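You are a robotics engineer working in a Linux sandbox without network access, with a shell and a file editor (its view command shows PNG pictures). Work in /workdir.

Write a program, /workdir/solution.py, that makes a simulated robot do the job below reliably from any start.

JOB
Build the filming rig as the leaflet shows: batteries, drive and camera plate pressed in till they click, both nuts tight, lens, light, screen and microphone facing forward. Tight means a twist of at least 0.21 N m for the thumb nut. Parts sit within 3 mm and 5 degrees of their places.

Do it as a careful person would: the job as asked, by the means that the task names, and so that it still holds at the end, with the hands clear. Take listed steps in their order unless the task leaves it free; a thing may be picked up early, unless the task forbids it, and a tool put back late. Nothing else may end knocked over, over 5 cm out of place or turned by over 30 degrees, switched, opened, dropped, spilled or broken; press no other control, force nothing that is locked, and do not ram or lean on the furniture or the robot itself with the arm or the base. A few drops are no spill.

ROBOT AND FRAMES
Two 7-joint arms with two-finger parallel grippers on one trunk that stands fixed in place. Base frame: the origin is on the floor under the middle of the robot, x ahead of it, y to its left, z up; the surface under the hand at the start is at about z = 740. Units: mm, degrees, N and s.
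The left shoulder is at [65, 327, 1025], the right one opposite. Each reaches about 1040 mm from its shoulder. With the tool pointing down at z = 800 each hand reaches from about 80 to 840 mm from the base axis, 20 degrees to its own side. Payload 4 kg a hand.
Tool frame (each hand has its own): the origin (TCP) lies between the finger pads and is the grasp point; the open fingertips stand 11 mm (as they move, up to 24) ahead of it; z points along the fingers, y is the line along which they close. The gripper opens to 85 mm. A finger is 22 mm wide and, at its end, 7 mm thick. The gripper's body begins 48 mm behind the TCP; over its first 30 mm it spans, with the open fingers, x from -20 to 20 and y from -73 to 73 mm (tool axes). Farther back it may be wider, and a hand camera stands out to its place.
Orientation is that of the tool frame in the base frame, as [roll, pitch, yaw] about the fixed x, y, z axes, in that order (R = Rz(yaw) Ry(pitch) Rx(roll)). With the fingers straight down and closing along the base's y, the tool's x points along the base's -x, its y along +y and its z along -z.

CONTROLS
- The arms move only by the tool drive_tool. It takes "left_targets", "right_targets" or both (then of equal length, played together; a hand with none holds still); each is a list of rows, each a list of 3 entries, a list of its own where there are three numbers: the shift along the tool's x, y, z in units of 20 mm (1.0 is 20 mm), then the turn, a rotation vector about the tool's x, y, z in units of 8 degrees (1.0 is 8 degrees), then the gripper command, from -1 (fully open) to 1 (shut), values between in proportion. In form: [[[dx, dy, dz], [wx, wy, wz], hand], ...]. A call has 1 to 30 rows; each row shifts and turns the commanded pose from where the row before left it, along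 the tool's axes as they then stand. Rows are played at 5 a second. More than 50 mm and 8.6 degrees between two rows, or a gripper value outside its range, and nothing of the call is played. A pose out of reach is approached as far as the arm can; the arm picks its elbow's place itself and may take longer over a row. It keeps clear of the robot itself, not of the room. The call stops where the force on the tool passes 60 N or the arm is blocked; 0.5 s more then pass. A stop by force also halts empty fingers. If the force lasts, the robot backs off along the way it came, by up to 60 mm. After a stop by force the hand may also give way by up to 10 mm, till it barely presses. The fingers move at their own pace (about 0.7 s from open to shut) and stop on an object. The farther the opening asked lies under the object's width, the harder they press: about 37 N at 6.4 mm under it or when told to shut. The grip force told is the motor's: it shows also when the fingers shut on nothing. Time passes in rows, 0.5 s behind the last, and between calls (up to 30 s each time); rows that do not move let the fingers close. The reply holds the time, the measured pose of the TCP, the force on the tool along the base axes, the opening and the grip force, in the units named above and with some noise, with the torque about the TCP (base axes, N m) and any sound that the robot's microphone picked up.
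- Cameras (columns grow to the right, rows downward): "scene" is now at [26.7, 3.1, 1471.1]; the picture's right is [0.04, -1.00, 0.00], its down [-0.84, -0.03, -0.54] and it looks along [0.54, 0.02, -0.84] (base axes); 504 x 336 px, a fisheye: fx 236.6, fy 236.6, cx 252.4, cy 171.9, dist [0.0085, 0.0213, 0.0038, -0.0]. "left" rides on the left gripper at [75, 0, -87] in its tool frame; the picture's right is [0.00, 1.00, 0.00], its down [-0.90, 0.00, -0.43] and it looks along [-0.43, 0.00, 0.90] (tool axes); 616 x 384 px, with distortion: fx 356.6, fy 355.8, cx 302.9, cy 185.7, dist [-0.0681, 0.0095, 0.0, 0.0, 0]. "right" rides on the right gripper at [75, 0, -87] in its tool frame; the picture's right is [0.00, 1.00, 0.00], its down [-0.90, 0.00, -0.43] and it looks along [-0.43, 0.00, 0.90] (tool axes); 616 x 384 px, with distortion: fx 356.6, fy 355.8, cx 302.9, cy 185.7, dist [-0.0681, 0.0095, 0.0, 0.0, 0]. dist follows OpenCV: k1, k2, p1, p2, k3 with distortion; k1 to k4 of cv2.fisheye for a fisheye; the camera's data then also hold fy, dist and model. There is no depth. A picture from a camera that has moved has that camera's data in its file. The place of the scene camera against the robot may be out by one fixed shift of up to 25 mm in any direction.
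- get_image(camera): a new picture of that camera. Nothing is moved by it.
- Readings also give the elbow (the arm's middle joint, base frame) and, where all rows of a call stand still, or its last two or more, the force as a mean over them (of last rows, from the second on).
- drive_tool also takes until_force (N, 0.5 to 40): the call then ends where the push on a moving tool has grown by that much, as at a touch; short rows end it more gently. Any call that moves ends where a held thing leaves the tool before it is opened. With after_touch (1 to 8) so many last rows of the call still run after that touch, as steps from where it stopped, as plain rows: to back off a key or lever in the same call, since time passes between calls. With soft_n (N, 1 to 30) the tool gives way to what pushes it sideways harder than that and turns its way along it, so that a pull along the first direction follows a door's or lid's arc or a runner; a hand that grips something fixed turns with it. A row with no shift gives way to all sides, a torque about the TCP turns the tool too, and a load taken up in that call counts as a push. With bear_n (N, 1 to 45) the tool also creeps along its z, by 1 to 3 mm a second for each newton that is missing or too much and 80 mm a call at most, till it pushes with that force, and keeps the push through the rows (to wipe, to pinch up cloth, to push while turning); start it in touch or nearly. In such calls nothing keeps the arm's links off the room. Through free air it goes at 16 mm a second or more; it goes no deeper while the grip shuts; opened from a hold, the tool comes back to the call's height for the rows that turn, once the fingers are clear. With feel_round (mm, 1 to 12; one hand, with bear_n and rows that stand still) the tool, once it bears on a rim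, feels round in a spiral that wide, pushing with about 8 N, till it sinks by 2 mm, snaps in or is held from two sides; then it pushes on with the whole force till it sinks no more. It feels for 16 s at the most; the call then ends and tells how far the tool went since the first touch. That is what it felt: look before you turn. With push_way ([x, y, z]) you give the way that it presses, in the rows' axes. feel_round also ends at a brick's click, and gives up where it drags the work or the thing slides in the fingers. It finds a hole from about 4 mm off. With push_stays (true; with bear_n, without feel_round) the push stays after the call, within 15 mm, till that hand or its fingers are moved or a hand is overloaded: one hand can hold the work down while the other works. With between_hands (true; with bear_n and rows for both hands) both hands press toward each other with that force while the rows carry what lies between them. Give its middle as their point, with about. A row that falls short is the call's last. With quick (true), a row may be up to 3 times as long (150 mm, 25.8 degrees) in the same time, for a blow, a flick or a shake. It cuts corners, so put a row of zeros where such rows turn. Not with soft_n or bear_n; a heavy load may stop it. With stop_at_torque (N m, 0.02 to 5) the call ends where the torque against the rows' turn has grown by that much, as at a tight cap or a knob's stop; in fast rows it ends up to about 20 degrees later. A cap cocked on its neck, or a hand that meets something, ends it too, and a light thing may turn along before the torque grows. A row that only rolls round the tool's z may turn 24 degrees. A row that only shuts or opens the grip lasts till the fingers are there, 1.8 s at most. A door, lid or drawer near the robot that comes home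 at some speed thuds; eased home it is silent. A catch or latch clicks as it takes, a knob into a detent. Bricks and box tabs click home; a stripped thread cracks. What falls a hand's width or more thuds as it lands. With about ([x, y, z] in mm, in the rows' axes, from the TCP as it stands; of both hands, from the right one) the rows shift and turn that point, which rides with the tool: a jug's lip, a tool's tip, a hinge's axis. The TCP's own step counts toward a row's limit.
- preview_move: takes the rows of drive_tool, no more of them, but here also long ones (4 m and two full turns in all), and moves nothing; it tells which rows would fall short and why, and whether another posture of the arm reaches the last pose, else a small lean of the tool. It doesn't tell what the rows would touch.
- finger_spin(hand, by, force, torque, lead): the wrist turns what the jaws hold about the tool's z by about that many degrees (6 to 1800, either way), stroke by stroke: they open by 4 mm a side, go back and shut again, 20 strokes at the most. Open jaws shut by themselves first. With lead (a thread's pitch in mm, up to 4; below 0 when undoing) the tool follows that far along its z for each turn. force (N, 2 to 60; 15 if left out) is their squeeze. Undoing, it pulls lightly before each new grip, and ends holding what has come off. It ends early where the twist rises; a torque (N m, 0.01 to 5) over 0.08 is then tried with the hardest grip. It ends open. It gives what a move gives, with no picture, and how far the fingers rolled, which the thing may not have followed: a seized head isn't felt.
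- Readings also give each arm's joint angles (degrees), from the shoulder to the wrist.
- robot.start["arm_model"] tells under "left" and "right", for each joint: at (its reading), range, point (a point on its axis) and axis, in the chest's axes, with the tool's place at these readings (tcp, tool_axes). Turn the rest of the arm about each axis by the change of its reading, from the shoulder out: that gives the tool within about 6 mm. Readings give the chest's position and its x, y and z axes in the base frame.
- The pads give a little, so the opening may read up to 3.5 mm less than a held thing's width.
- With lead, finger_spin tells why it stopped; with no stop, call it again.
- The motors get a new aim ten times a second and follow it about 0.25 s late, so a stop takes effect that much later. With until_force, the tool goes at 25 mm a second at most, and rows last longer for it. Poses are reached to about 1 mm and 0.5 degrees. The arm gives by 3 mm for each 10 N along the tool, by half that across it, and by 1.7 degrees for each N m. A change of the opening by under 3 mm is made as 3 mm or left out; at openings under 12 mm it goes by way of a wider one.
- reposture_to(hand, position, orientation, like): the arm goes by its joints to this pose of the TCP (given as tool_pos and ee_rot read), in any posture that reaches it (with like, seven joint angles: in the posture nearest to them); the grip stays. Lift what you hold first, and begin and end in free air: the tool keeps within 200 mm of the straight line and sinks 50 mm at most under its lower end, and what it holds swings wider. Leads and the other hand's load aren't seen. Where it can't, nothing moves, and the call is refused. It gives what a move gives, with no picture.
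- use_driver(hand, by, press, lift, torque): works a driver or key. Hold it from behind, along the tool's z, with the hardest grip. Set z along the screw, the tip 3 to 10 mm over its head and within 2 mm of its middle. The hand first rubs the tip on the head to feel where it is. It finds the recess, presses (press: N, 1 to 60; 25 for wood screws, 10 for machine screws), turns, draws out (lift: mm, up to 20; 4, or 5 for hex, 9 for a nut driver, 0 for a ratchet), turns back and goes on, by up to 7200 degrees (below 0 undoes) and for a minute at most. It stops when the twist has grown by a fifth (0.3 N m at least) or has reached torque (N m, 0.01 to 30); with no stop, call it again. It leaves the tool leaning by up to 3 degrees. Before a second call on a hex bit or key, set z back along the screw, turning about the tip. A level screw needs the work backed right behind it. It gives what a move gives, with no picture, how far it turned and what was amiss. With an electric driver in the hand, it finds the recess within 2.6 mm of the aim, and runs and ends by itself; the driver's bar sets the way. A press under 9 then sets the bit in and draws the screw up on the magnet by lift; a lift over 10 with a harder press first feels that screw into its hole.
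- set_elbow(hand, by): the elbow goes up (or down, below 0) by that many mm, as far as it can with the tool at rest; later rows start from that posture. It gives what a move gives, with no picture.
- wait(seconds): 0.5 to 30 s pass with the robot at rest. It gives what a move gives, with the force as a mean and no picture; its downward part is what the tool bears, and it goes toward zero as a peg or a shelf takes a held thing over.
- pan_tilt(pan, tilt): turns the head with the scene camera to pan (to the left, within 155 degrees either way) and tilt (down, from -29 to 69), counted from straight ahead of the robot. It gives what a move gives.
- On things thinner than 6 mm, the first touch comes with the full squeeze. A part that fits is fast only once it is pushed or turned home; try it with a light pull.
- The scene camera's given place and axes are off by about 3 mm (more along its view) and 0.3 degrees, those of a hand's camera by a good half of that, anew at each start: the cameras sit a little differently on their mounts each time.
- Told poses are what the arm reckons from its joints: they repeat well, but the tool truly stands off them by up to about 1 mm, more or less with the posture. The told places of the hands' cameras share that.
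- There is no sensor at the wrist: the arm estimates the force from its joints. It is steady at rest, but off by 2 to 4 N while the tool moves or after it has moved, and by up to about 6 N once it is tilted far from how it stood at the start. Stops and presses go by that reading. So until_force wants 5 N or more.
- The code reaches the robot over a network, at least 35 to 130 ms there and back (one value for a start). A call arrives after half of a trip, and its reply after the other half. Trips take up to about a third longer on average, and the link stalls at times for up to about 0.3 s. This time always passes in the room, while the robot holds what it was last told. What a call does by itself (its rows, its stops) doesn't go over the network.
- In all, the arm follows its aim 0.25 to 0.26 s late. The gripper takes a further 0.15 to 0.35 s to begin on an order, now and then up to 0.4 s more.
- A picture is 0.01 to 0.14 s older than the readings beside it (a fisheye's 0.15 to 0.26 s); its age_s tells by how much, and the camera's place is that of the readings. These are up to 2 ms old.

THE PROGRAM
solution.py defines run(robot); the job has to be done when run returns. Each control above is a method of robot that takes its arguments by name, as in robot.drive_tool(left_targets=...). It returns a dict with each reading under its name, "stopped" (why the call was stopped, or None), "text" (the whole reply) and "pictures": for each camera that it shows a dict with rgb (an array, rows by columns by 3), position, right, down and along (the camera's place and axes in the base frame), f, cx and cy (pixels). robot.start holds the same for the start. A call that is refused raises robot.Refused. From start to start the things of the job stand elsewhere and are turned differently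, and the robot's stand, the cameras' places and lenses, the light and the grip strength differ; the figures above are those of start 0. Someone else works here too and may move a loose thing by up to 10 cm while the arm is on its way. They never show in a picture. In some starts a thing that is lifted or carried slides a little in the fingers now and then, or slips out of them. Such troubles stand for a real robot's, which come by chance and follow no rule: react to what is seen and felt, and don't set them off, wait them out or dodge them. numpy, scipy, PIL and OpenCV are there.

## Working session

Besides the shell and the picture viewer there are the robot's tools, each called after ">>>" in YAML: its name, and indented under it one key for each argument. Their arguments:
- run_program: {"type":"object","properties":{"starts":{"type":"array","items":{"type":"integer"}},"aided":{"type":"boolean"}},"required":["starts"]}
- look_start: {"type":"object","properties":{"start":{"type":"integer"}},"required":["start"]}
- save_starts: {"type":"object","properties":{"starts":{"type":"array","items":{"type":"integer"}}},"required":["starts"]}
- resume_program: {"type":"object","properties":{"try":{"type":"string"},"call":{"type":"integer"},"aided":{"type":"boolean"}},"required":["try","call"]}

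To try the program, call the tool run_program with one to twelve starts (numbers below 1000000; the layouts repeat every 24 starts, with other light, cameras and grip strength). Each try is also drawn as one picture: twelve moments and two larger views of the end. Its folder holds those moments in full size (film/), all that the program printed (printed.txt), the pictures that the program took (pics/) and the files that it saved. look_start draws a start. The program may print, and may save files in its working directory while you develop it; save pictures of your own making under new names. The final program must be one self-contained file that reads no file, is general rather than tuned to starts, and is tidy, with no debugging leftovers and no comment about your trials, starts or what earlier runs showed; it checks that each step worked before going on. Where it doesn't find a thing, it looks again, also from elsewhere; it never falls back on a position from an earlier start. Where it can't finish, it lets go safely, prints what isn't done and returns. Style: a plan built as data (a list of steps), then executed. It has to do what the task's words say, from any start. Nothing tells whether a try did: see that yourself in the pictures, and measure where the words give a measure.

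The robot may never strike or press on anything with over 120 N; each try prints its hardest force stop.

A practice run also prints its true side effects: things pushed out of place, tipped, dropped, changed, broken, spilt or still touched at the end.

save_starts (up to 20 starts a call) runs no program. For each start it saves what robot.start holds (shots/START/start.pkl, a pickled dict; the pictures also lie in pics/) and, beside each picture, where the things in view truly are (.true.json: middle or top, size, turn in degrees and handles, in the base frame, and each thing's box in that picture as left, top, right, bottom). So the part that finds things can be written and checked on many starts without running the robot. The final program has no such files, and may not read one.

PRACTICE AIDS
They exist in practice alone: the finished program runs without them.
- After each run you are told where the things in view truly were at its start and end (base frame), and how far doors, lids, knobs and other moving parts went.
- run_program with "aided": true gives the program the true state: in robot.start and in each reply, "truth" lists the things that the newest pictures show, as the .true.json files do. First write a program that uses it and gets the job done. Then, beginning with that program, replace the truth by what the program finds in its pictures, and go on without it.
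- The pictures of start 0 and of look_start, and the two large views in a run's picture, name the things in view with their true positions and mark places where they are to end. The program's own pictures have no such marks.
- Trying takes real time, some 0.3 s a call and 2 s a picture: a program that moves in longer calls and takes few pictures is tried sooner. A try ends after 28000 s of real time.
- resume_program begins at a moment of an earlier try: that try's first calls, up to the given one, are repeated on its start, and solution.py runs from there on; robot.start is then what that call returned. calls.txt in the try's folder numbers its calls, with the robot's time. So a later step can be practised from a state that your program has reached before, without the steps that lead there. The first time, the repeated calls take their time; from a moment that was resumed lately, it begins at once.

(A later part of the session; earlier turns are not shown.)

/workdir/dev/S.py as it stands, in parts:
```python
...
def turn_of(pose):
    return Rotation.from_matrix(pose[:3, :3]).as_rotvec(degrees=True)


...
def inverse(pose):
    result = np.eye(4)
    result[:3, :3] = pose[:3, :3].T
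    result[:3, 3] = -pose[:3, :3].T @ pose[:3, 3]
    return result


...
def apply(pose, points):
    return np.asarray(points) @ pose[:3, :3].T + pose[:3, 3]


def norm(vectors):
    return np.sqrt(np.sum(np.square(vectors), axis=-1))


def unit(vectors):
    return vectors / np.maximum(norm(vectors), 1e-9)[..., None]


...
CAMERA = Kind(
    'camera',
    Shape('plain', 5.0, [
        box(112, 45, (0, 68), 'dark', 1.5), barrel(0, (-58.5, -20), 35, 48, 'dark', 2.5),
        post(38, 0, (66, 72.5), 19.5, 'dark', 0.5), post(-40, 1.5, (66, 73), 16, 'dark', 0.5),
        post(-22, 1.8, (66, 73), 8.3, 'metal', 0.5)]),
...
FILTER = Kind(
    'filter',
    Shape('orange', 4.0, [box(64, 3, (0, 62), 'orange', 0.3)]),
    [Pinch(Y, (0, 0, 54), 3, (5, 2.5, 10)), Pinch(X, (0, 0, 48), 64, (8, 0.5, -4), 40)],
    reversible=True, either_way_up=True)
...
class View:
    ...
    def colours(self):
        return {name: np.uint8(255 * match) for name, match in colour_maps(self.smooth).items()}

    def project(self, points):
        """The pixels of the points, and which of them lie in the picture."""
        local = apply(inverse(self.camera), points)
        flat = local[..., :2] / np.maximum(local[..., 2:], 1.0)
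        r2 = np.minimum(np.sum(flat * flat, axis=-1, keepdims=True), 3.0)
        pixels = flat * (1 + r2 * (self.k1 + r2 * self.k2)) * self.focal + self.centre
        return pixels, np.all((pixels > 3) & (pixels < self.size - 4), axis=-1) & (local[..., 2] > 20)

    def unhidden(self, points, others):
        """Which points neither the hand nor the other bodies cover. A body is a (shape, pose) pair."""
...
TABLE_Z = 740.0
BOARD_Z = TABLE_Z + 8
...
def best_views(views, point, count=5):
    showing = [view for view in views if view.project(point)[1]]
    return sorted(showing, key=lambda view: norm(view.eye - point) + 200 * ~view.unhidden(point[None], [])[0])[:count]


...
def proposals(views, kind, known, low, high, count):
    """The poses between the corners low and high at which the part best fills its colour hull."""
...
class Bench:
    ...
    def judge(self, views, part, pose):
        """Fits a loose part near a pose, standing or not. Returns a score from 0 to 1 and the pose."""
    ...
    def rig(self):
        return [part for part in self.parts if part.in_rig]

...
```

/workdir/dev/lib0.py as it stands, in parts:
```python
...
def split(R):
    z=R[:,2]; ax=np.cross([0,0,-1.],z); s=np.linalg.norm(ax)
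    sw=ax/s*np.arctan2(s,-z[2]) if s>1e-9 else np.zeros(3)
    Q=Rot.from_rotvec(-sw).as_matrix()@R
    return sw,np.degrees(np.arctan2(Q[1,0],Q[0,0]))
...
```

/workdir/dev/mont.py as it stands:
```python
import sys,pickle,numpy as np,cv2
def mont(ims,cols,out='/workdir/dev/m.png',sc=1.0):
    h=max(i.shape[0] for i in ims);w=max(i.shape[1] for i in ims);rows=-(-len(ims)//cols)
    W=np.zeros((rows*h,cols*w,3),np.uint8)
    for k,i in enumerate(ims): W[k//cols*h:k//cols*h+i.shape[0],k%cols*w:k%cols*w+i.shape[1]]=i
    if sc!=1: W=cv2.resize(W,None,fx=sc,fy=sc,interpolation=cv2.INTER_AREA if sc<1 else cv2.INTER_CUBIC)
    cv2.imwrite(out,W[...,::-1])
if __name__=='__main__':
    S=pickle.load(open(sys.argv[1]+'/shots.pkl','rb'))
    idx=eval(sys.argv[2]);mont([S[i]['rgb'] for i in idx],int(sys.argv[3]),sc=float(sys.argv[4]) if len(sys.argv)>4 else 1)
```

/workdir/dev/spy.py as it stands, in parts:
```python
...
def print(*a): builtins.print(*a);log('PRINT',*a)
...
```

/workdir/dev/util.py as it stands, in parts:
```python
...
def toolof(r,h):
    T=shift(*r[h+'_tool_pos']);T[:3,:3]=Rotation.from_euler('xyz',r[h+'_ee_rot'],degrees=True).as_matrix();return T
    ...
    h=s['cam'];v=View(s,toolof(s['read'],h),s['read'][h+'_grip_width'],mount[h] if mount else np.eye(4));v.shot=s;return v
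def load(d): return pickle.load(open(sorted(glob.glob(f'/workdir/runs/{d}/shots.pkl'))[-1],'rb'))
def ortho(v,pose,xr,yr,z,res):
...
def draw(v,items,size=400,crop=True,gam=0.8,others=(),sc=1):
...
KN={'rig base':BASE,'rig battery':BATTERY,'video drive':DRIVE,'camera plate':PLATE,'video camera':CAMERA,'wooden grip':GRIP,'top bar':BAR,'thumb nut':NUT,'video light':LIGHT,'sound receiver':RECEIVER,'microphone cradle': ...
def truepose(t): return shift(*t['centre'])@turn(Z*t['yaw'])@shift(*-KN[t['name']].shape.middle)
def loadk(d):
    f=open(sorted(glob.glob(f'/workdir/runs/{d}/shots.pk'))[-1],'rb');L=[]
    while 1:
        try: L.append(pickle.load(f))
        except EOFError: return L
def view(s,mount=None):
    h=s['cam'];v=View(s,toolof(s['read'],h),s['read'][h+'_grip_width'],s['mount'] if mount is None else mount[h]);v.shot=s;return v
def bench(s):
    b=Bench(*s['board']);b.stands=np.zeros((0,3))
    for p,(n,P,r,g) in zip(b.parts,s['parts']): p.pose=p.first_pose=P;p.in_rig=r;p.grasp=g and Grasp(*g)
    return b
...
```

```bash
cd /workdir/runs && grep -v ' shot ' 010_start24/log.txt | sed -n '20,150p' | cut -c1-170 | sed 's/  */ /g'
```

```text
64 138s seek top bar 0.38 (array([ 479.4, -386. , 764. ]), 3) err [19.4 -2. -0. ] yaw -0.1 tilt 3.0/3 5s
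64 138s seek battery 0.44 (array([634. , 164.1, 760.3]), 0) err [-0. -0.9 -0.7] yaw 0.5 tilt 0.0/0 2s
64 138s seek battery 0.44 (array([622.8, 73.1, 760.4]), 0) err [ 0.8 -0.9 -0.6] yaw 0.1 tilt 0.0/0 2s
64 138s seek microphone 0.49 (array([ 454.7, -266.7, 766.3]), 0) err [0.7 0.3 0.3] yaw -0.1 tilt 0.1/0 2s
64 138s seek light 0.57 (array([ 574.9, -163. , 784.1]), 0) err [-0.1 -1. 0.1] yaw -0.0 tilt 0.0/0 5s
64 138s seek receiver 0.5 (array([582.9, 227.3, 775.4]), 0) err [ 0.9 -0.7 -0.6] yaw -0.3 tilt 0.0/0 4s
64 138s plan battery 5 44.8 left (36, 6.5, 0, 0, 26, 52) 0.6s
64 138s plan battery 5 30.3 left (36, 6.5, 0, 0, 12, 52) 0.4s
73 188s judge battery 0.41 [623.8 73. 758.4] 1 err [ 1.8 -1. -2.6] yaw -0.6 tilt 0.8/0
81 203s held 0.58 0.6 [ 0.4 -0.2 -0.7] [ 0. -0.5 -0. ] err [ 0.6 1.3 -2.1] yaw 0.0 tilt 0.5/1
81 203s rig 0.6 [438.2 32.5 746.7] -88.94 err [ 0.2 -0.5 -1. ] yaw 0.1 tilt 0.0/0
84 206s held 0.48 0.51 [ 0.3 -0.4 -0.6] [-0. -0.6 -0. ] err [ 0.1 0.3 -1.7] yaw 0.0 tilt 0.6/1
84 206s rig 0.74 [438.6 32.5 746.9] -88.9 err [ 0.6 -0.5 -0.8] yaw 0.1 tilt 0.0/0
88 210s lower True [0.1 1.1 2.6]
90 214s STEP press in the right battery
90 214s plan battery 5 44.0 left (36, 14.5, 0, 0, 26, 52) 0.4s
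99 226s judge battery 0.44 [634.2 164.1 760.5] 0 err [ 0.2 -0.9 -0.5] yaw 0.2 tilt 0.0/0
107 241s held 0.52 0.55 [-0.4 -0.5 0.5] [0.1 0.1 0.1] err [ 0.6 -0.1 -0.4] yaw 0.1 tilt 0.1/0
107 241s rig 0.6 [438.4 32.2 746.9] -88.91 err [ 0.4 -0.8 -0.8] yaw 0.1 tilt 0.0/0
110 244s held 0.44 0.45 [-0. -0.5 0.5] [0.1 0.1 0. ] err [ 0.9 -0.6 -0.3] yaw 0.2 tilt 0.1/0
110 244s rig 0.62 [438.6 32.1 747.1] -88.99 err [ 0.6 -0.9 -0.6] yaw 0.0 tilt 0.0/0
114 248s lower True [-0.1 0.3 6.1]
116 252s STEP press in the drive
116 252s plan drive 5 14.7 left (12, 0.0, 0, 0, 4, 28) 0.1s
125 265s judge drive 0.57 [590.3 -54.8 777.4] 0 err [ 0.3 -0.8 -0.6] yaw -0.2 tilt 0.0/0
133 281s held 0.6 0.58 [ 0.7 -0.7 0.3] [-0. -0. -0.] err [ 0.9 -0.6 -1. ] yaw -0.3 tilt 0.1/0
133 281s rig 0.49 [438.3 32.4 747.1] -88.92 err [ 0.3 -0.6 -0.6] yaw 0.1 tilt 0.0/0
136 284s held 0.6 0.62 [ 0.8 -0.5 0.2] [-0.2 -0.1 -0.1] err [ 0.8 -0.4 -0.4] yaw -0.2 tilt 0.3/0
136 284s rig 0.43 [438.5 32.7 747.1] -89.07 err [ 0.5 -0.3 -0.6] yaw -0.1 tilt 0.0/0
140 288s lower True [ 0.4 -0.4 1.2]
142 292s STEP press in the camera plate
142 292s plan camera plate 5 16.6 right (38, 8.0, 0, 0, 0, 54) 0.2s
151 309s judge camera plate 0.68 [317.8 183.9 757.9] 0 err [ 0.8 -1.1 -0.1] yaw 0.3 tilt 0.0/0
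159 325s held 0.55 0.59 [-0.7 0.8 0. ] [-0.1 0.1 0. ] err [ 0.7 -0.9 -0.8] yaw -0.1 tilt 0.2/0
159 325s rig 0.58 [438.5 32. 747.1] -88.9 err [ 0.5 -1. -0.6] yaw 0.1 tilt 0.0/0
162 328s held 0.58 0.59 [-1. 0.8 -0.2] [-0.1 -0. -0.1] err [ 0.4 -0.6 -0.6] yaw -0.0 tilt 0.3/0
162 328s rig 0.64 [438.7 31.8 747. ] -88.89 err [ 0.7 -1.2 -0.7] yaw 0.1 tilt 0.0/0
166 332s lower True [0.5 0.1 2.2]
169 337s STEP set the camera on its plate
169 337s plan camera 5 1.8 left (45, 0.0, 0, 1, 1, 61) 0.1s
170 339s PRINT set the camera on its plate: the right arm fell short
214 406s board [478.4 34.7 748. ] 1.0 [169. 437.3]
214 406s seek base 0.31 (array([438.3, 32.3, 813.7]), 0) err [ 0.3 -0.7 -0.3] yaw 0.1 tilt 0.0/0 4s
214 406s rig 0.53 [438.6 32.2 747. ] -88.99 err [ 0.6 -0.8 -0.7] yaw 0.0 tilt 0.0/0
214 406s rig 0.53 [438.6 32.2 747.1] -88.99 err [ 0.6 -0.8 -0.6] yaw 0.0 tilt 0.0/0
214 406s rig 0.15 [438.5 32.4 747.4] 91.56 err [ 0.5 -0.6 -0.3] yaw -179.4 tilt 0.0/0
214 406s judge filter 0.35 [530.9 424.2 778.8] 0 err [-0.1 -0.8 -0.2] yaw 0.1 tilt 0.0/0
214 406s judge wooden grip 0.36 [ 558.4 -233.1 798. ] 0 err [ 0.4 -0.1 0. ] yaw 0.0 tilt 0.0/0
214 406s judge wooden grip 0.35 [526.7 335.4 798. ] 0 err [ 0.7 -0.6 -0. ] yaw 0.0 tilt 0.0/0
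214 406s judge cradle 0.57 [316.7 -98. 770.4] 0 err [-0.3 -1. 0.4] yaw 0.5 tilt 0.0/0
214 406s judge thumb nut 0.58 [337.1 266.6 754.2] 0 err [ 0.1 -0.4 -0.8] yaw 0.0 tilt 0.0/0
214 406s judge thumb nut 0.6 [ 474.8 -308.4 754.5] 0 err [-0.2 -0.4 -0.5] yaw 0.0 tilt 0.0/0
214 406s judge camera 0.45 [377.5 396.3 781.3] 1 err [ 0.5 -0.7 -2.7] yaw -0.3 tilt 0.8/0
214 406s judge top bar 0.42 [ 479.6 -386. 764. ] 3 err [19.6 -2. -0. ] yaw -0.1 tilt 2.7/3
214 406s judge microphone 0.51 [ 454.3 -266.8 766.4] 0 err [0.3 0.2 0.4] yaw -0.1 tilt 0.3/0
214 406s judge light 0.52 [ 575.1 -163.8 785.2] 2 err [ 0.1 -0.8 1.2] yaw -0.1 tilt 1.9/0
214 406s judge receiver 0.43 [583.1 227.3 775.7] 0 err [ 0.1 -0.7 -0.3] yaw 0.4 tilt 0.0/0
214 406s seek filter 0.35 (array([530.9, 424.2, 778.8]), 0) err [-0.1 -0.8 -0.2] yaw 0.1 tilt 0.0/0 1s
214 406s seek filter 0.35 (array([530.9, 424.2, 778.8]), 0) err [-0.1 -0.8 -0.2] yaw 0.1 tilt 0.0/0 1s
214 406s seek wooden grip 0.37 (array([ 558.7, -233.4, 798.1]), 0) err [ 0.7 -0.4 0.1] yaw 0.0 tilt 0.0/0 1s
214 406s seek wooden grip 0.35 (array([526.7, 335.4, 798. ]), 0) err [ 0.7 -0.6 -0. ] yaw 0.0 tilt 0.0/0 1s
214 406s seek wooden grip 0.35 (array([526.7, 335.4, 798. ]), 0) err [ 0.7 -0.6 -0. ] yaw 0.0 tilt 0.0/0 2s
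214 406s plan camera 5 1.8 left (45, 0.0, 0, 1, 1, 61) 0.0s
222 433s judge camera 0.48 [377.3 396.2 781.9] 0 err [ 0.3 -0.8 -2.1] yaw -0.4 tilt 0.3/0
230 446s held 0.42 0.43 [-0.7 -0.4 0.2] [ 0.1 -0.5 -0. ] err [ 1.2 0.4 -2.2] yaw 0.0 tilt 0.5/0
230 446s rig 0.49 [438.6 32.3 746.9] -88.73 err [ 0.6 -0.7 -0.8] yaw 0.3 tilt 0.0/0
233 449s held 0.47 0.49 [-0.6 -0.4 0.5] [ 0. -0.3 -0.1] err [ 0.5 0. -2.8] yaw 0.1 tilt 0.3/0
233 449s rig 0.43 [438.4 32.3 746.9] -88.56 err [ 0.4 -0.7 -0.8] yaw 0.4 tilt 0.0/0
233 449s fit insert>follow_rig camera plate 0.0 [0. 0. 0.] [0. 0. 0.] err [ 0.4 -1.2 -1.9] yaw 0.4 tilt 0.0/0
238 455s lower True [ 0.5 0. -2. ]
246 462s rig 0.47 [439. 32.5 746.6] -88.85 err [ 1. -0.5 -1.1] yaw 0.1 tilt 0.0/0
246 462s fit let_rest>inspect camera 0.46 [ 0.4 -0.9 -1.3] [-0.2 -0. 0.6] err [ 0.2 0.1 -2.1] yaw -0.2 tilt 0.2/0
246 462s fit let_rest>inspect camera 0.46 [-0.5 -0.2 -0.2] [-0.1 0. 0.2] err [ 0.2 0.1 -2.2] yaw -0.2 tilt 0.2/0
246 462s STEP slide the left grip on
246 462s plan wooden grip 5 1.0 right (33, 0.0, 0, 0, 0, 49) 0.1s
246 462s plan wooden grip 5 0.9 left (33, 0.0, 0, 0, 0, 49) 0.1s
254 471s judge wooden grip 0.37 [527.4 335. 798. ] 0 err [ 1.4 -1. 0. ] yaw 0.0 tilt 0.0/0
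262 486s held 0.34 0.31 [0.1 0.2 0.5] [-0. 0.2 -0. ] err [ 0.6 0.6 -0.4] yaw 0.0 tilt 0.2/1
262 486s rig 0.47 [438.2 32.3 746.5] -88.83 err [ 0.2 -0.7 -1.2] yaw 0.2 tilt 0.0/0
265 489s held 0.35 0.33 [-0.3 0.5 0.4] [ 0. -0.2 -0. ] err [ 0.9 -0.3 -0.7] yaw 0.0 tilt 0.4/1
265 489s rig 0.48 [438.4 31.8 746.4] -88.88 err [ 0.4 -1.2 -1.3] yaw 0.1 tilt 0.0/0
269 498s lower True [ 0.2 0.5 -1.2]
277 505s rig 0.51 [438.8 31.9 746.7] -88.87 err [ 0.8 -1.1 -1. ] yaw 0.1 tilt 0.0/0
277 505s fit let_rest>inspect wooden grip 0.33 [-1. 0.7 0.5] [-0.1 0.2 -0. ] err [ 0.4 -0.7 -0.8] yaw 0.0 tilt 0.3/0
277 505s fit let_rest>inspect wooden grip 0.31 [0.1 0.9 0.9] [-0.3 0.4 0. ] err [ 0.4 -0.9 -1.5] yaw 0.0 tilt 0.4/0
277 505s STEP slide the right grip on
277 505s plan wooden grip 5 0.8 right (33, 0.0, 0, 0, 0, 49) 0.1s
286 518s judge wooden grip 0.41 [ 558.9 -233. 798. ] 0 err [ 0.9 -0. 0. ] yaw 0.0 tilt 0.0/0
294 535s held 0.37 0.38 [0.4 0. 0.8] [0.2 0.2 0. ] err [ 0.2 -0.7 -1. ] yaw 0.0 tilt 0.3/0
294 535s rig 0.54 [438.6 32.6 746.6] -88.97 err [ 0.6 -0.4 -1.1] yaw 0.0 tilt 0.0/0
297 537s held 0.35 0.37 [ 0.4 -0.2 0.9] [0.2 0.2 0. ] err [ 0.5 -0.4 -1. ] yaw 0.0 tilt 0.4/0
297 537s rig 0.54 [438.7 33. 746.4] -88.96 err [ 0.7 -0. -1.3] yaw 0.0 tilt 0.0/0
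305 559s lower True [-0.3 -0.7 -1. ]
313 567s rig 0.53 [438.7 32.8 746.3] -88.94 err [ 0.7 -0.2 -1.4] yaw 0.1 tilt 0.0/0
313 567s fit let_rest>inspect wooden grip 0.24 [1.5 0.1 0.2] [ 0.1 -0.5 0. ] err [ 0.8 -0.6 -1.5] yaw 0.0 tilt 0.5/0
313 567s fit let_rest>inspect wooden grip 0.24 [1.2 1. 0.3] [ 0.3 -0.5 0. ] err [ 0.7 -0.7 -1.4] yaw 0.0 tilt 0.5/0
313 567s STEP lay the top bar on
313 567s plan top bar 5 11.9 right (36, 8.0, 0, 3, 4, 52) 0.1s
320 578s judge top bar 0.45 [ 479.1 -386.1 762.9] 4 err [19.1 -2.1 -1.1] yaw -0.1 tilt 3.9/3
328 591s held SLID 0.54 0.7 [-21.1 1. 0.3] [ 0.8 -0.5 0.2] err [ 0.7 -1.7 -1.4] yaw -0.2 tilt 0.9/3
328 591s rig 0.57 [438.6 32.2 746.2] -88.98 err [ 0.6 -0.8 -1.5] yaw 0.0 tilt 0.0/0
331 594s held 0.7 0.7 [ 0.2 0.3 -0.4] [ 0.6 -0. -0.1] err [ 0.5 -0.9 -0.6] yaw 0.2 tilt 0.5/2
331 594s rig 0.54 [438.5 32.2 746.1] -89.05 err [ 0.5 -0.8 -1.6] yaw -0.0 tilt 0.0/0
334 596s held 0.73 0.72 [ 0.2 -0. -0.3] [ 0.6 0. -0.1] err [ 0.6 -1.4 -1.1] yaw 0.2 tilt 0.5/2
334 596s rig 0.57 [438.7 32.1 746.1] -88.99 err [ 0.7 -0.9 -1.6] yaw 0.0 tilt 0.0/0
338 601s lower True [0.4 0.1 1.6]
346 608s rig 0.55 [439. 32. 746.1] -88.99 err [ 1. -1. -1.6] yaw 0.0 tilt 0.0/0
346 608s fit let_rest>inspect top bar 0.76 [-0.2 -0.5 0.7] [-0.1 -0.2 0.1] err [ 0.5 -1.1 -0.7] yaw 0.1 tilt 0.2/0
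346 608s fit let_rest>inspect top bar 0.75 [-0.2 -0.7 -0.5] [-0.5 -0.1 0.1] err [ 0.5 -1.1 -0.6] yaw 0.1 tilt 0.3/0
346 608s STEP tighten the left thumb nut
346 608s plan thumb nut 1 14.0 right (29, 8.0, 0, 0, 1, 45) 0.5s
346 608s plan thumb nut 1 14.3 right (29, 8.0, 0, 0, 1, 45) 0.7s
353 617s judge thumb nut 0.57 [337.2 266.3 754.4] 0 err [ 0.2 -0.7 -0.6] yaw 0.0 tilt 0.0/0
361 629s held 0.5 0.51 [-0.2 0.7 -0.3] [-0.1 -0.2 0. ] err [ 0.6 -0.7 -0.4] yaw 0.0 tilt 0.4/1
361 629s rig 0.58 [438.6 31.7 746.1] -88.96 err [ 0.6 -1.3 -1.6] yaw 0.0 tilt 0.0/0
364 632s held 0.48 0.5 [-0.2 0.6 -0.3] [-0.1 -0.1 0. ] err [ 0.5 -0.9 0. ] yaw 0.0 tilt 0.3/1
364 632s rig 0.56 [438.7 31.7 746.3] -88.94 err [ 0.7 -1.3 -1.4] yaw 0.1 tilt 0.0/0
368 636s lower True [0.1 0.6 8.7]
371 657s fit screw_down thumb nut 0.63 [ 0.1 -0.1 1. ] [-0. -0.1 0. ] err [ 0.6 -1.7 -1. ] yaw 0.0 tilt 0.1/0
375 719s fit screw_down thumb nut 0.63 [-0.2 -0.1 0.9] [-0.1 0.1 -0. ] err [ 0.6 -1.4 -0.6] yaw 0.0 tilt 0.1/0
381 782s fit screw_down thumb nut 0.65 [-0.2 -0.2 1. ] [-0.1 -0.1 0. ] err [ 0.5 -1.5 -1. ] yaw 0.0 tilt 0.2/0
387 839s fit screw_down thumb nut 0.61 [ 0.1 -0.1 0.7] [-0.2 -0.1 -0. ] err [ 0.7 -1.7 -1. ] yaw 0.0 tilt 0.2/0
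393 854s fit screw_down thumb nut 0.64 [ 0.2 -0. 0.7] [-0.2 -0.1 -0. ] err [ 0.7 -1.8 -0.9] yaw 0.0 tilt 0.3/0
400 860s rig 0.56 [438.8 31.8 746.5] -88.91 err [ 0.8 -1.2 -1.2] yaw 0.1 tilt 0.0/0
400 860s fit screw_down>inspect thumb nut 0.6 [-0.1 -0. 0.7] [-0.2 -0.2 -0. ] err [ 0.6 -1.5 -0.8] yaw 0.0 tilt 0.3/0
400 860s fit screw_down>inspect thumb nut 0.61 [-0.4 -0. 0.3] [-0.1 -0.2 0. ] err [ 0.7 -1.4 -0.6] yaw 0.0 tilt 0.5/0
400 860s STEP tighten the right thumb nut
400 860s plan thumb nut 1 16.4 right (29, 8.0, 180, 0, 1, 45) 0.7s
407 869s judge thumb nut 0.48 [ 474.8 -307.9 753.7] 6 err [-0.2 0.1 -1.3] yaw 0.0 tilt 5.5/0
415 882s held 0.51 0.55 [ 0.1 -0.4 -0. ] [0.1 0.3 0. ] err [ 0.2 -0.4 -1.3] yaw 0.0 tilt 0.1/5
415 882s rig 0.58 [438.5 32.5 746.5] -88.94 err [ 0.5 -0.5 -1.2] yaw 0.1 tilt 0.0/0
```

```bash
cd /workdir/runs && S() { sed 's/  */ /g; s/\[ /[/g' | cut -c1-${1:-200}; }; grep -E '^(16[89]|170|171) ' 010_start24/text.txt | S; echo; grep -v ' shot ' 010_start24/log.txt | awk '/STEP stand the receiver/{f=1} f' | grep -E 'PRINT|receiver|held|lower' | S 150 | head -50
```

```text
168 334.7 click_in>bear_down r drive_ right_targets=4 bear_n=44.0 [417.9 33.5 790.5] [-179.9 0.1 91. ] F [-8. -5.5 35.8] w 38.0 [43 44 -2 91 2 44 43] heard: snap 4
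169 336.9 click_in>let_go>set_opening r drive_ right_targets=2 [417.9 33.5 790.5] [-179.9 0. 91. ] F [0.8 2.6 -1.1] w 46.8 [43 44 -2 92 2 43 43] 4
170 338.9 take>use>park>climb r drive_ right_targets=7 [419.1 32.6 937.4] [-179.9 0. 91. ] F [-0.8 3.7 0.6] w 46.8 [42 32 -4 82 2 65 43] 1
171 339.6 recover r drive_ right_targets=1 [419. 32.4 937.4] [-179.9 0. 91. ] F [-0.7 3.7 0.7] w 46.8 [42 32 -4 82 2 65 43] 1

484 1150s STEP stand the receiver in its shoe
484 1150s plan receiver 5 12.6 left (18, 0.0, 0, 0, 11, 34) 0.0s
493 1166s judge receiver 0.69 [583.1 227.4 775.6] 0 err [0.1 -0.6 -0.4] yaw 0.1 tilt 0.0/0
501 1185s held 0.66 0.65 [-1. 0.4 -0.2] [-0. -0.9 0.1] err [-0.2 -0.9 -0.4] yaw -0.2 tilt 1.0/0
504 1188s held SLID 0.42 0.57 [0.9 0.6 -1.3] [0.2 -18.1 -0.1] err [0.6 -2.9 1.3] yaw 0.0 tilt 18.2/0
507 1191s held SLID 0.44 0.6 [-1.6 -0.5 1.2] [-0.2 17.2 0. ] err [0.1 -0.9 0.1] yaw 0.2 tilt 16.7/18
510 1194s held 0.7 0.71 [0.4 0.1 0.3] [-0.1 -0.3 0.1] err [0. -1.1 -0.2] yaw -0.1 tilt 0.6/1
513 1196s held SLID 0.43 0.56 [2.2 0.1 -1.4] [0.1 -20. -0.2] err [-0.1 -2.4 3.2] yaw 0.2 tilt 20.2/1
516 1200s held SLID 0.35 0.62 [1.8 0.3 15.2] [-0. -16.8 0.1] err [0.1 1.4 -11.3] yaw 0.4 tilt 17.3/21
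519 1204s held SLID 0.32 0.54 [-2.4 -0.1 -11.6] [-0.1 -15.4 0. ] err [0. -10.3 -4.2] yaw 0.1 tilt 20.5/33
520 1204s PRINT stand the receiver in its shoe: reposture_to was refused: it found no way there; nothing moved
524 1214s held SLID 0.44 0.54 [1.2 0.3 -1.6] [0.1 -22.9 0.1] err [0.4 -12.2 9.3] yaw 1.2 tilt 76.1/0
529 1221s held 0.68 0.7 [0.8 -0.5 0.3] [-0. -0.1 -0. ] err [-13.8 -0.2 3.4] yaw 0.5 tilt 51.4/25
532 1226s held 0.71 0.68 [0.7 -0.4 0.2] [-0. 0.2 -0. ] err [-13.1 -0.8 3. ] yaw 0.5 tilt 51.1/25
535 1230s held 0.68 0.66 [1. -0.6 0.3] [-0.1 -0.1 -0.1] err [-13.9 -0.9 3.6] yaw -0.3 tilt 51.2/25
538 1233s held 0.68 0.66 [0.7 -0.2 0.4] [-0. 0.4 0. ] err [-13.8 -0.6 3.2] yaw -0.0 tilt 51.0/25
541 1236s held 0.68 0.68 [0.7 -0.1 0.3] [0. -0.1 0. ] err [-13.4 -0.5 2.7] yaw -0.1 tilt 51.4/25
544 1240s held 0.69 0.69 [0.8 -0.4 0.3] [-0. 0.2 -0. ] err [-12.8 -0.8 3.2] yaw -0.0 tilt 51.0/25
568 1295s held 0.62 0.64 [0.3 -1.3 0.1] [-0.2 0.2 -0.2] err [0.2 12.4 6.2] yaw -0.5 tilt 63.6/12
571 1301s plan receiver 5 56.4 right (18, 0.0, 30, 34, 28, 34) 0.0s
580 1318s judge receiver 0.5 [576.9 67.8 765.7] 92 err [-0.1 22.8 -0.3] yaw -77.2 tilt 92.1/90
580 1318s PRINT stand the receiver in its shoe: the receiver is not where it was
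624 1380s judge receiver 0.06 [578.5 26.6 776.8] 60 err [1.5 -18.4 10.8] yaw 74.8 tilt 60.4/90
624 1380s seek receiver 0.37 (array([577. , 55.7, 775.4]), 175) err [0. 10.7 9.4] yaw -95.9 tilt 175.5/90 4s
624 1380s plan receiver 5 inf None None 0.0s
624 1380s plan receiver 512 486.0 right (18, 8.0, 135, 41, 49, 34) 0.2s
631 1407s judge receiver 0.32 [577.4 57.5 775.7] 177 err [0.4 12.5 9.7] yaw -97.0 tilt 177.4/90
639 1424s held SLID 0.3 0.5 [4.1 0.3 -1.3] [0.2 -47.5 -0. ] err [-7.6 -1.2 -2.3] yaw -0.5 tilt 137.5/177
642 1430s held SLID 0.43 0.74 [1.5 0.4 3. ] [0.1 -18.2 0.1] err [-1.1 -1.7 0.2] yaw -0.3 tilt 161.9/135
645 1434s held 0.69 0.59 [0.7 -0.2 0.6] [-0.1 -0.1 -0. ] err [-1. -0.8 -1.6] yaw -0.0 tilt 179.7/153
648 1441s plan receiver 5 inf None None 0.0s
648 1441s plan receiver 512 493.9 left (18, 8.0, 150, 30, 23, 34) 0.7s
657 1462s judge receiver 0.51 [365.7 246.7 777.6] 176 err [2.7 -0.3 1.6] yaw -0.2 tilt 175.6/180
657 1462s PRINT stand the receiver in its shoe: the receiver is not where it was
701 1528s judge receiver 0.08 [374.9 245.9 776.3] 175 err [11.9 -1.1 0.3] yaw 1.5 tilt 174.5/180
701 1528s seek receiver 0.44 (array([363.8, 247.3, 775.7]), 177) err [0.8 0.3 -0.3] yaw 1.1 tilt 177.4/180 4s
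701 1528s plan receiver 5 inf None None 0.0s
701 1528s plan receiver 512 493.5 left (18, 8.0, 135, 44, 55, 34) 0.3s
703 1549s PRINT stand the receiver in its shoe: reposture_to was refused: it found no way there; nothing moved
745 1600s judge receiver 0.41 [363.8 247. 776.1] 177 err [0.8 -0. 0.1] yaw 0.1 tilt 177.1/180
745 1600s plan receiver 5 inf None None 0.0s
745 1600s plan receiver 512 492.8 left (18, 8.0, 135, 44, 54, 34) 0.5s
747 1614s PRINT stand the receiver in its shoe: reposture_to was refused: it found no way there; nothing moved
789 1671s judge receiver 0.45 [363.7 246.7 775.9] 177 err [0.7 -0.3 -0.1] yaw 0.7 tilt 176.8/180
789 1671s plan receiver 5 inf None None 0.0s
789 1671s plan receiver 512 498.4 left (18, 8.0, 150, 29, 27, 34) 0.6s
797 1695s judge receiver 0.55 [365.6 246.8 777.6] 176 err [2.6 -0.2 1.6] yaw 0.7 tilt 176.2/180
805 1713s held 0.6 0.7 [-0.2 -0.5 0.7] [0. 0.3 -0.3] err [0.2 0.6 1.3] yaw -7.3 tilt 89.8/86
808 1720s PRINT Not done: stand the receiver in its shoe; stand the cradle in its shoe; slide the filter into the light; lay the microphone in its cra
```

```bash
cd /workdir/runs && cat > /workdir/dev/S.sh <<'E'
S() { sed 's/  */ /g; s/\[ /[/g; s/drive_ //; s/\(left\|right\)_targets=/n/; s/array//' | cut -c1-${1:-200}; }
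export OMP_NUM_THREADS=1
E
. ../dev/S.sh; grep -E '^(8[89]|9[012]|11[4-8]|14[0-3]|16[67]) ' 010_start24/text.txt | S 130; echo; grep -E '^(29[89]|30[0-8]) ' 010_start24/text.txt | S 330; sed -n '166,171p' 010_start24/calls.txt | cut -c1-400
```

```text
88 210.0 insert>lower l n6 until_force=7.0 [482.7 118.7 798.5] [-180. -0.4 -89. ] F [-1.1 -2. -4.4] w 36.0 [25 39 -1 100 0 39 62] 
89 211.4 click_in>bear_down l n4 bear_n=22.0 [482.7 118.7 795. ] [-180. -0.6 -88.9] F [-2.1 4. 16.3] w 36.0 [24 40 -1 100 0 39 62]
90 213.6 click_in>let_go>set_opening l n2 [482.7 118.7 795. ] [-180. -0.5 -88.9] F [1.1 -1.7 0. ] w 44.8 [25 40 -1 100 1 39 61] 5
91 215.9 take>fly_over>climb l n7 [481.9 118. 947.6] [-180. -0.6 -88.9] F [-3. -1. -1.7] w 44.8 [24 27 -3 90 1 62 61] 2
92 219.9 take>fly_over>swing_to l repost [514.7 209.7 958.4] [-179.9 0.1 -140.2] F [-0.9 -1.8 0. ] w 44.8 [13 26 -1 89 0 64 125] 3
114 248.2 insert>lower l n6 until_force=7.0 [484. 34.9 807.2] [179.9 0. -89.3] F [-1.1 -2.3 0.7] w 36.0 [33 43 -1 90 1 46 53] stop
115 249.6 click_in>bear_down l n4 bear_n=22.0 [484.3 34.9 801. ] [179.9 0. -89.2] F [-4.1 2.5 11.6] w 36.0 [33 43 -1 90 1 46 53] h
116 251.6 click_in>let_go>set_opening l n2 [484.3 34.9 801.1] [179.9 0. -89.2] F [-1.2 -1.2 -1.2] w 45.2 [33 43 -1 90 1 46 53] 4
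117 253.3 take>fly_over>climb l n5 [483.4 33.7 949.8] [180. 0. -89.2] F [-0.9 -2.6 -0.9] w 45.2 [33 32 -2 79 1 67 53] 1
118 258.6 take>fly_over>swing_to l repost [519.4 15.5 958. ] [-179.9 -0.1 -179.2] F [-0.8 -3. -1.6] w 45.2 [34 37 0 69 0 73 144] 3
140 288.3 insert>lower l n8 until_force=7.0 [489.7 -50.9 813.4] [-179.7 0.1 -89.2] F [-1. -0.4 4.9] w 12.0 [40 48 -1 76 1 54 46] 4
141 289.7 click_in>bear_down l n4 bear_n=22.0 [489.5 -50.5 812.5] [-179.8 0. -89.1] F [-6.5 3.8 21.9] w 12.0 [40 48 -1 76 1 54 46]
142 291.9 click_in>let_go>set_opening l n2 [489.5 -50.4 812.5] [-179.8 0. -89.1] F [-1. -1.5 0.3] w 20.8 [40 48 -1 76 1 54 46] 5
143 293.8 take>use>park>climb l n5 [488.3 -50.4 945.2] [-179.8 -0.1 -89.1] F [0. -0.7 -1.3] w 20.8 [40 40 -2 66 1 72 46] 1
166 332.0 insert>lower r n5 until_force=7.0 [418.4 32.4 796.6] [-179.7 0.3 90.9] F [-1.3 1.6 0.8] w 38.0 [43 43 -2 91 2 45 43] sto
167 333.3 click_in>bear_down r n4 bear_n=22.0 [418.4 32.6 796.2] [-179.8 0.3 91. ] F [-6.2 -4.2 22.6] w 38.0 [43 43 -2 91 2 45 43]

298 538.5 insert>settle r n1 [420.4 -77.7 971.3] [179.8 0.1 -59.2] F [-1. 3.4 -1.2] w 32.0 [35 21 1 93 0 64 -93] 1
299 539.2 insert>settle r n1 [420.9 -76.8 971.1] [179.7 0. -59. ] F [-0.9 3.8 -1. ] w 32.0 [36 22 1 93 0 65 -93] 1
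300 540.0 insert>settle r n1 [419.7 -78. 972.2] [179.8 0. -59. ] F [0.1 3. -2. ] w 32.0 [36 21 1 93 0 65 -93] 1
301 541.5 insert>lower r n26 until_force=7.0 [420. -78. 957.] [179.8 0. -59. ] F [0.3 2.2 0.8] w 32.0 [36 22 1 95 0 62 -93] stopped in row 5 (right hand): the force on the tool changed by as much as was asked; the commanded pose now l 3
302 542.9 insert>lower>bear_down r n4 bear_n=18 [420.1 -77.5 956.9] [179.8 -0.1 -59.1] F [-2.8 0.3 17.6] w 32.0 [36 22 1 95 0 62 -93] 4
303 544.0 insert>lower r n23 until_force=7.0 [419.9 -77.7 956.1] [179.8 -0.2 -58.7] F [1. 3.1 -0.5] w 32.0 [36 22 1 95 0 62 -93] stopped in row 3 (right hand): the force on the tool changed by as much as was asked; the commanded pose now l 3
304 556.5 insert>lower>bear_down r n4 bear_n=18 feel_round=2 [420.3 -77.9 876.4] [179.8 -0.2 -58.7] F [0.6 1.8 0.8] w 32.0 [36 29 1 102 0 49 -92] 27
305 559.2 insert>lower r n11 until_force=7.0 [420.2 -78. 847.4] [179.8 -0.2 -58.7] F [-0.3 1.3 3.2] w 32.0 [36 31 1 104 -1 44 -92] 8
306 561.0 let_rest>let_go>set_opening r n2 [420.2 -78. 847.4] [179.8 -0.2 -58.7] F [0.1 2.3 -1.1] w 40.8 [36 31 1 104 -1 44 -92] 3
307 562.5 let_rest>inspect r n5 [420. -77.9 905.8] [179.9 -0.2 -58.7] F [0. 2.7 -0.9] w 40.8 [36 26 2 100 -1 53 -92] 1
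308 563.9 let_rest>inspect>set_opening r n2 [420.1 -77.8 905.9] [179.9 -0.2 -58.7] F [0.4 2.6 -0.5] w 44.8 [36 26 2 100 -1 53 -92] 1
166 332.0 s drive_tool
167 333.3 s drive_tool
168 334.7 s drive_tool
169 336.9 s drive_tool
170 338.9 s drive_tool
171 339.6 s drive_tool
```

```bash
cd /workdir/dev && . ./S.sh && cat >> util.py <<'E'
def at(S,n): return min(S,key=lambda s:abs(s['n']-n))
def held(s):
    b=bench(s);p=[p for p in b.parts if p.grasp][0];return b,p
def part(b,K): return [p for p in b.parts if p.kind is K and not p.in_rig][0]
E
cat > t.py <<'E'
from util import *
S=loadk('010_start24');ims=[]
for n in (501,504,513):
    s=at(S,n);v=view(s);b,p=held(s);ims.append(draw(v,[(p.kind.shape,v.tool@inverse(p.grasp.tool))],size=330))
S=loadk('010_start31')
for s in [s for s in S if 'filter' in s['tag'] and 'take' in s['where']][:2]:
    v=view(s);b=bench(s);ims.append(draw(v,[part(b,FILTER).body],size=330))
S=loadk('010_start34')
s=[s for s in S if 'right grip' in s['tag'] and 'insert' in s['where']][0];v=view(s);ims.append(cv2.resize(v.rgb,(330,206)))
mont(ims,3)
E
python3 t.py; cd ../runs; grep -E 'judge filter|plan filter' 010_start31/log.txt | tail -4 | S; grep -v ' shot ' 010_start34/log.txt | awk '/STEP slide the right/{f=1} f' | head -7 | S; grep -v ' shot ' 010_start26/log.txt | awk '/STEP set the cam/{f=1} f' | grep -E ' camera [0-9]|PRINT' | S 130 | head -24
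```

```text
940 1948s judge filter 0.13 [537.3 401.7 768.5] 0 err [2.3 1.7 -10.5] yaw 0.1 tilt 0.0/0
984 2014s judge filter 0.37 [536.5 402.1 778.8] 0 err [1.5 2.1 -0.2] yaw -0.1 tilt 0.0/0
984 2014s plan filter 5 7.8 left (3, 0.0, 0, 0, 0, 19) 0.0s
993 2035s judge filter 0.13 [536.3 401.6 769. ] 0 err [1.3 1.6 -10. ] yaw 0.2 tilt 0.0/0
279 582s STEP slide the right grip on
279 582s plan wooden grip 5 206.1 left (33, 16.0, 60, 30, 106, 49) 0.7s
279 582s plan wooden grip 112 200.7 left (33, 16.0, 60, 30, 106, 49) 3.0s
288 628s judge wooden grip 0.32 [660.9 -239.8 758.1] 87 err [-2.1 1.2 1.1] yaw 0.0 tilt 86.9/90
296 645s held SLID 0.32 0.4 [2.8 -0.5 0.4] [0.1 0.6 -0. ] err [1. 3.1 -0.5] yaw 0.0 tilt 0.5/177
296 645s rig 0.0 [383.4 -52.1 747.8] -89.22 err [-0.6 -0.1 0.1] yaw -0.2 tilt 0.0/0
296 645s PRINT slide the right grip on: the rig is not where it was
168 349s plan camera 5 7.9 left (45, 0.0, 0, 13, 7, 61) 0.1s
169 351s PRINT set the camera on its plate: the left arm fell short
213 411s judge camera 0.12 [512. 302.2 785.6] 14 err [3. 32.2 1.6] yaw -179.9 tilt 13.6/0
213 411s seek camera 0.23 (([398.5, -638. , 791.9]), 94) err [-110.5 -908. 7.9] yaw 103.8 tilt 94.2/0 3s
213 411s seek camera 0.26 (([392.6, -648.1, 918.6]), 96) err [-116.4 -918.1 134.6] yaw -174.6 tilt 96.1/0 15s
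213 411s plan camera 5 inf None None 0.0s
213 411s plan camera 330 428.8 right (68, 40, 90, 7, 3, 84) 0.1s
220 449s judge camera 0.22 [392.1 -647.1 919.5] 96 err [-116.9 -917.1 135.5] yaw -173.5 tilt 96.5/0
223 456s PRINT set the camera on its plate: the camera did not come up in the fingers
268 513s judge camera 0.0 [392.1 -647.1 919.5] 96 err [-116.9 -917.1 135.5] yaw -173.5 tilt 96.5/0
268 513s seek camera 0.32 (([508.1, 272.3, 779.5]), 173) err [-0.9 2.3 -4.5] yaw -179.9 tilt 173.1/0 4s
268 513s seek camera 0.32 (([508.1, 272.3, 779.5]), 173) err [-0.9 2.3 -4.5] yaw -179.9 tilt 173.1/0 17s
268 513s plan camera 5 inf None None 0.0s
268 513s plan camera 333 500.7 right (45, 8.0, 150, 31, 30, 61) 0.1s
275 555s judge camera 0.3 [508.4 271.1 777.9] 179 err [-0.6 1.1 -6.1] yaw -179.6 tilt 179.0/0
278 562s PRINT set the camera on its plate: the camera did not come up in the fingers
323 624s judge camera 0.28 [508.2 272.9 777.5] 180 err [-0.8 1.9 -6.5] yaw -180.0 tilt 179.9/0
323 624s seek camera 0.19 (([507.7, 270.1, 787.9]), 105) err [-1.3 -0.9 3.9] yaw 179.3 tilt 105.2/0 4s
323 624s seek camera 0.22 (([358.1, 96.3, 885.6]), 13) err [-150.9 -174.7 101.6] yaw -72.4 tilt 13.1/0 15s
323 624s plan camera 5 6.8 right (45, 0.0, 0, 13, 6, 61) 0.0s
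330 660s judge camera 0.05 [356.9 99.8 888.3] 21 err [-152.1 -171.2 104.3] yaw -71.7 tilt 20.8/0
330 660s PRINT set the camera on its plate: the camera is not where it was
374 721s judge camera 0.18 [358.5 98.3 887.4] 14 err [-150.5 -172.7 103.4] yaw -70.7 tilt 14.0/0
374 721s seek camera 0.21 (([391.2, -713.7, 815.3]), 93) err [-117.8 -984.7 31.3] yaw 91.5 tilt 92.6/0 3s
```

View /workdir/dev/m.png

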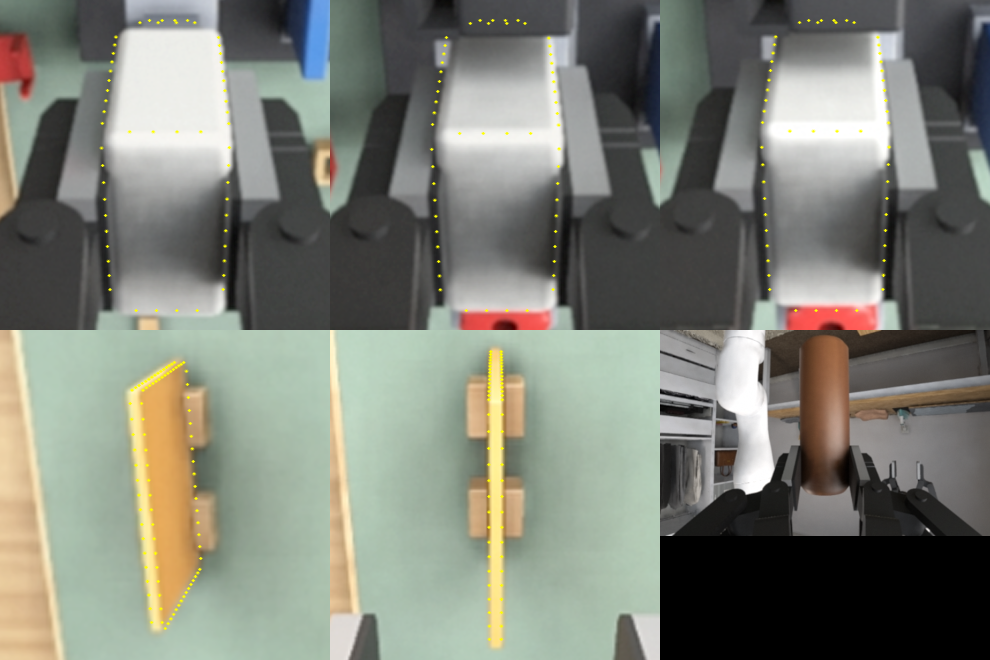

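```bash
cd /workdir/dev && . ./S.sh
cat >> util.py <<'E'
def good(s,tol=3.5):
    "bench of a shot, and the parts whose believed pose agrees with the truth"
    b=bench(s);G=[];tool=toolof(s['read'],s['cam'])
    for p in b.parts:
        if p.pose is None: continue
        if p.grasp: p.pose=tool@inverse(p.grasp.tool)
        m=apply(p.pose,p.kind.shape.middle)
        if any(KN.get(t['name']) is p.kind and norm(m-t['centre'])<tol for t in s['truth'] or []): G.append(p)
    return b,G
E
cat > col.py <<'E'
from util import *
import collections
R=collections.defaultdict(list)
for run in sorted(sum([glob.glob('/workdir/runs/'+a) for a in sys.argv[1:]],[])):
  run=run.split('/')[-1];S=loadk(run)
  for i,s in enumerate(S):
    if s['board'][0] is None or ('survey' in s['where'] and i%3): continue
    v=view(s);b,G=good(s)
    for p in G:
        sh,pose=p.body;world=apply(pose,sh.skin+0.4*sh.skin_normals);px,seen=v.project(world)
        seen&=np.sum(unit(v.eye-world)@pose[:3,:3]*sh.skin_normals,axis=1)>0.2
        if seen.sum()<10: continue
        seen[seen]=v.unhidden(world[seen],[q.body for q in b.parts if q.pose is not None])
        for c in set(sh.skin_colours[seen])-{'metal'}:
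            cc,rr=px[seen&(sh.skin_colours==c)].round().astype(int).T
            if len(cc)>=10: R[p.kind.name,str(c)].append((v.colours[c][rr,cc].mean()/255,run[:3]+'_'+run[9:],s['n'],np.median(v.rgb[rr,cc],axis=0).astype(int).tolist()))
for k,L in sorted(R.items()):
    L.sort();a=np.array([l[0] for l in L]);print(*k,len(L),np.percentile(a,[0,2,10,50]),*[f'{l[1]}:{l[2]}{l[3]}'.replace(' ','') for l in (L[0],L[len(L)//50])])
E
time python3 col.py '010*' | S
```

```text
base dark 350 [0.77 0.86 0.91 0.98] 010_31:376[113,120,127] 010_31:111[67,73,78]
base grey 196 [0.9 0.92 1. 1. ] 010_24:350[38,37,42] 010_31:956[25,25,26]
battery green 469 [0.15 0.55 0.86 1. ] 010_31:361[192,254,223] 010_24:435[191,253,209]
battery grey 509 [0.51 0.72 0.9 1. ] 010_26:381[186,211,212] 010_26:378[55,64,78]
camera dark 216 [0.54 0.72 0.85 0.98] 010_31:531[96,73,64] 010_31:361[124,132,141]
camera plate red 71 [0.35 0.77 0.9 1. ] 010_24:110[25,24,22] 010_34:81[77,40,33]
cradle red 150 [0. 0.55 0.82 0.96] 010_24:745[153,151,151] 010_24:375[168,77,75]
drive blue 219 [0.65 0.73 0.84 0.99] 010_24:435[21,35,70] 010_26:439[33,63,121]
filter orange 128 [0. 0. 0.07 0.76] 010_24:726[235,211,131] 010_26:304[255,255,173]
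light dark 147 [0.27 0.63 0.71 0.94] 010_31:126[44,40,37] 010_34:327[56,64,63]
light white 36 [0. 0.1 0.33 0.86] 010_24:361[70,68,68] 010_24:361[70,68,68]
microphone dark 129 [0.59 0.66 0.76 0.88] 010_34:629[75,70,74] 010_26:381[105,108,114]
microphone grey 129 [0.72 0.8 0.91 0.98] 010_34:246[49,41,46] 010_31:376[129,93,96]
receiver screen 50 [0.03 0.03 0.24 0.87] 010_34:402[92,114,96] 010_34:543[93,115,95]
receiver white 155 [0. 0.53 0.74 0.96] 010_24:418[42,42,40] 010_34:231[168,196,192]
thumb nut red 284 [0. 0.55 0.71 0.85] 010_31:409[95,98,100] 010_26:378[174,76,68]
top bar grey 185 [0.68 0.86 0.91 0.99] 010_24:628[199,177,189] 010_31:788[118,119,130]
wooden grip brown 293 [0. 0.4 0.56 0.82] 010_31:657[57,53,52] 010_31:797[51,32,30]
real	0m10.232s
user	0m9.328s
sys	0m0.874s
```

```bash
cd /workdir/dev && . ./S.sh && grep -E 'seek' ../runs/010_start26/log.txt | head -16 | S 110 | cut -d' ' -f4- | grep -E 'camera|bar|light|rece|micro'; cat > t.py <<'E'
from util import *
S=loadk('010_start26');s=at(S,75);b=bench(s);M={x['cam']:x['mount'] for x in S}
V=[view(x,M) for x in S[:20]];p=part(b,CAMERA);T=truepose([t for x in S for t in x['truth'] if t['name']=='video camera'][0])
print(b.judge(V,p,T))
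reach=b.half+110;low, high = np.append(b.board[:2, 3] - reach, TABLE_Z), np.append(b.board[:2, 3] + reach, BOARD_Z+16)
for q in proposals(V,CAMERA,[b.base.body],low,high,8): r=b.judge(V,p,q);print(apply(q,CAMERA.shape.middle),turn_of(q).round(),round(r[0],2),turn_of(r[1]).round())
mont([draw(v,[(CAMERA.shape,T)],size=250) for v in best_views(V,T[:3,3]+30*Z)],5)
E
python3 t.py | S
```

```text
camera plate 0.72 (([607.5, 104.7, 758. ]), 0) err [-0.5 1.7 0. ] yaw 0.5 tilt 0.0/0 1s
camera 0.21 (([511.9, 300.5, 788.9]), 13) err [3.9 30.5 4.9] yaw 179.6 tilt 13.1/0 4s
top bar 0.65 (([562.4, -584.9, 757.9]), 7) err [-0.6 1.1 -0.1] yaw -0.2 tilt 7.4/8 5s
microphone 0.57 (([513.6, -433.3, 760.6]), 0) err [-0.4 0.7 -0.4] yaw -0.3 tilt 0.0/1 2s
light 0.6 (([758.5, -357.3, 784.1]), 0) err [-0.5 0.7 0.1] yaw 0.5 tilt 0.0/0 5s
receiver 0.5 (([677.6, 47.6, 775.8]), 0) err [-0.4 1.6 -0.2] yaw 0.5 tilt 0.0/0 3s
(np.float64(0.6017139818141374), ([[0.99, 0.13, 0. , 510.26],
 [-0.13, 0.99, 0. , 289.53],
 [-0. , -0. , 1. , 747.35],
 [0. , 0. , 0. , 1. ]]))
[503.84 263.84 792. ] [18. -2. -13.] 0.18 [15. -5. -9.]
[903.84 -288.16 808. ] [90. 74. 125.] 0.09 [94. 75. 124.]
[495.84 271.84 792. ] [85. 26. -43.] 0.16 [87. 28. -45.]
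[511.84 287.84 800. ] [3. -27. -165.] 0.12 [-3. -25. -163.]
[903.84 -528.16 792. ] [18. -7. -43.] 0.05 [19. -8. -42.]
[903.84 -184.16 808. ] [10. -91. -63.] 0.03 [6. -93. -65.]
[495.84 279.84 784. ] [10. -21. -130.] 0.13 [8. -20. -130.]
[879.84 -264.16 792. ] [19. -0. -3.] 0.08 [21. -1. -3.]
```

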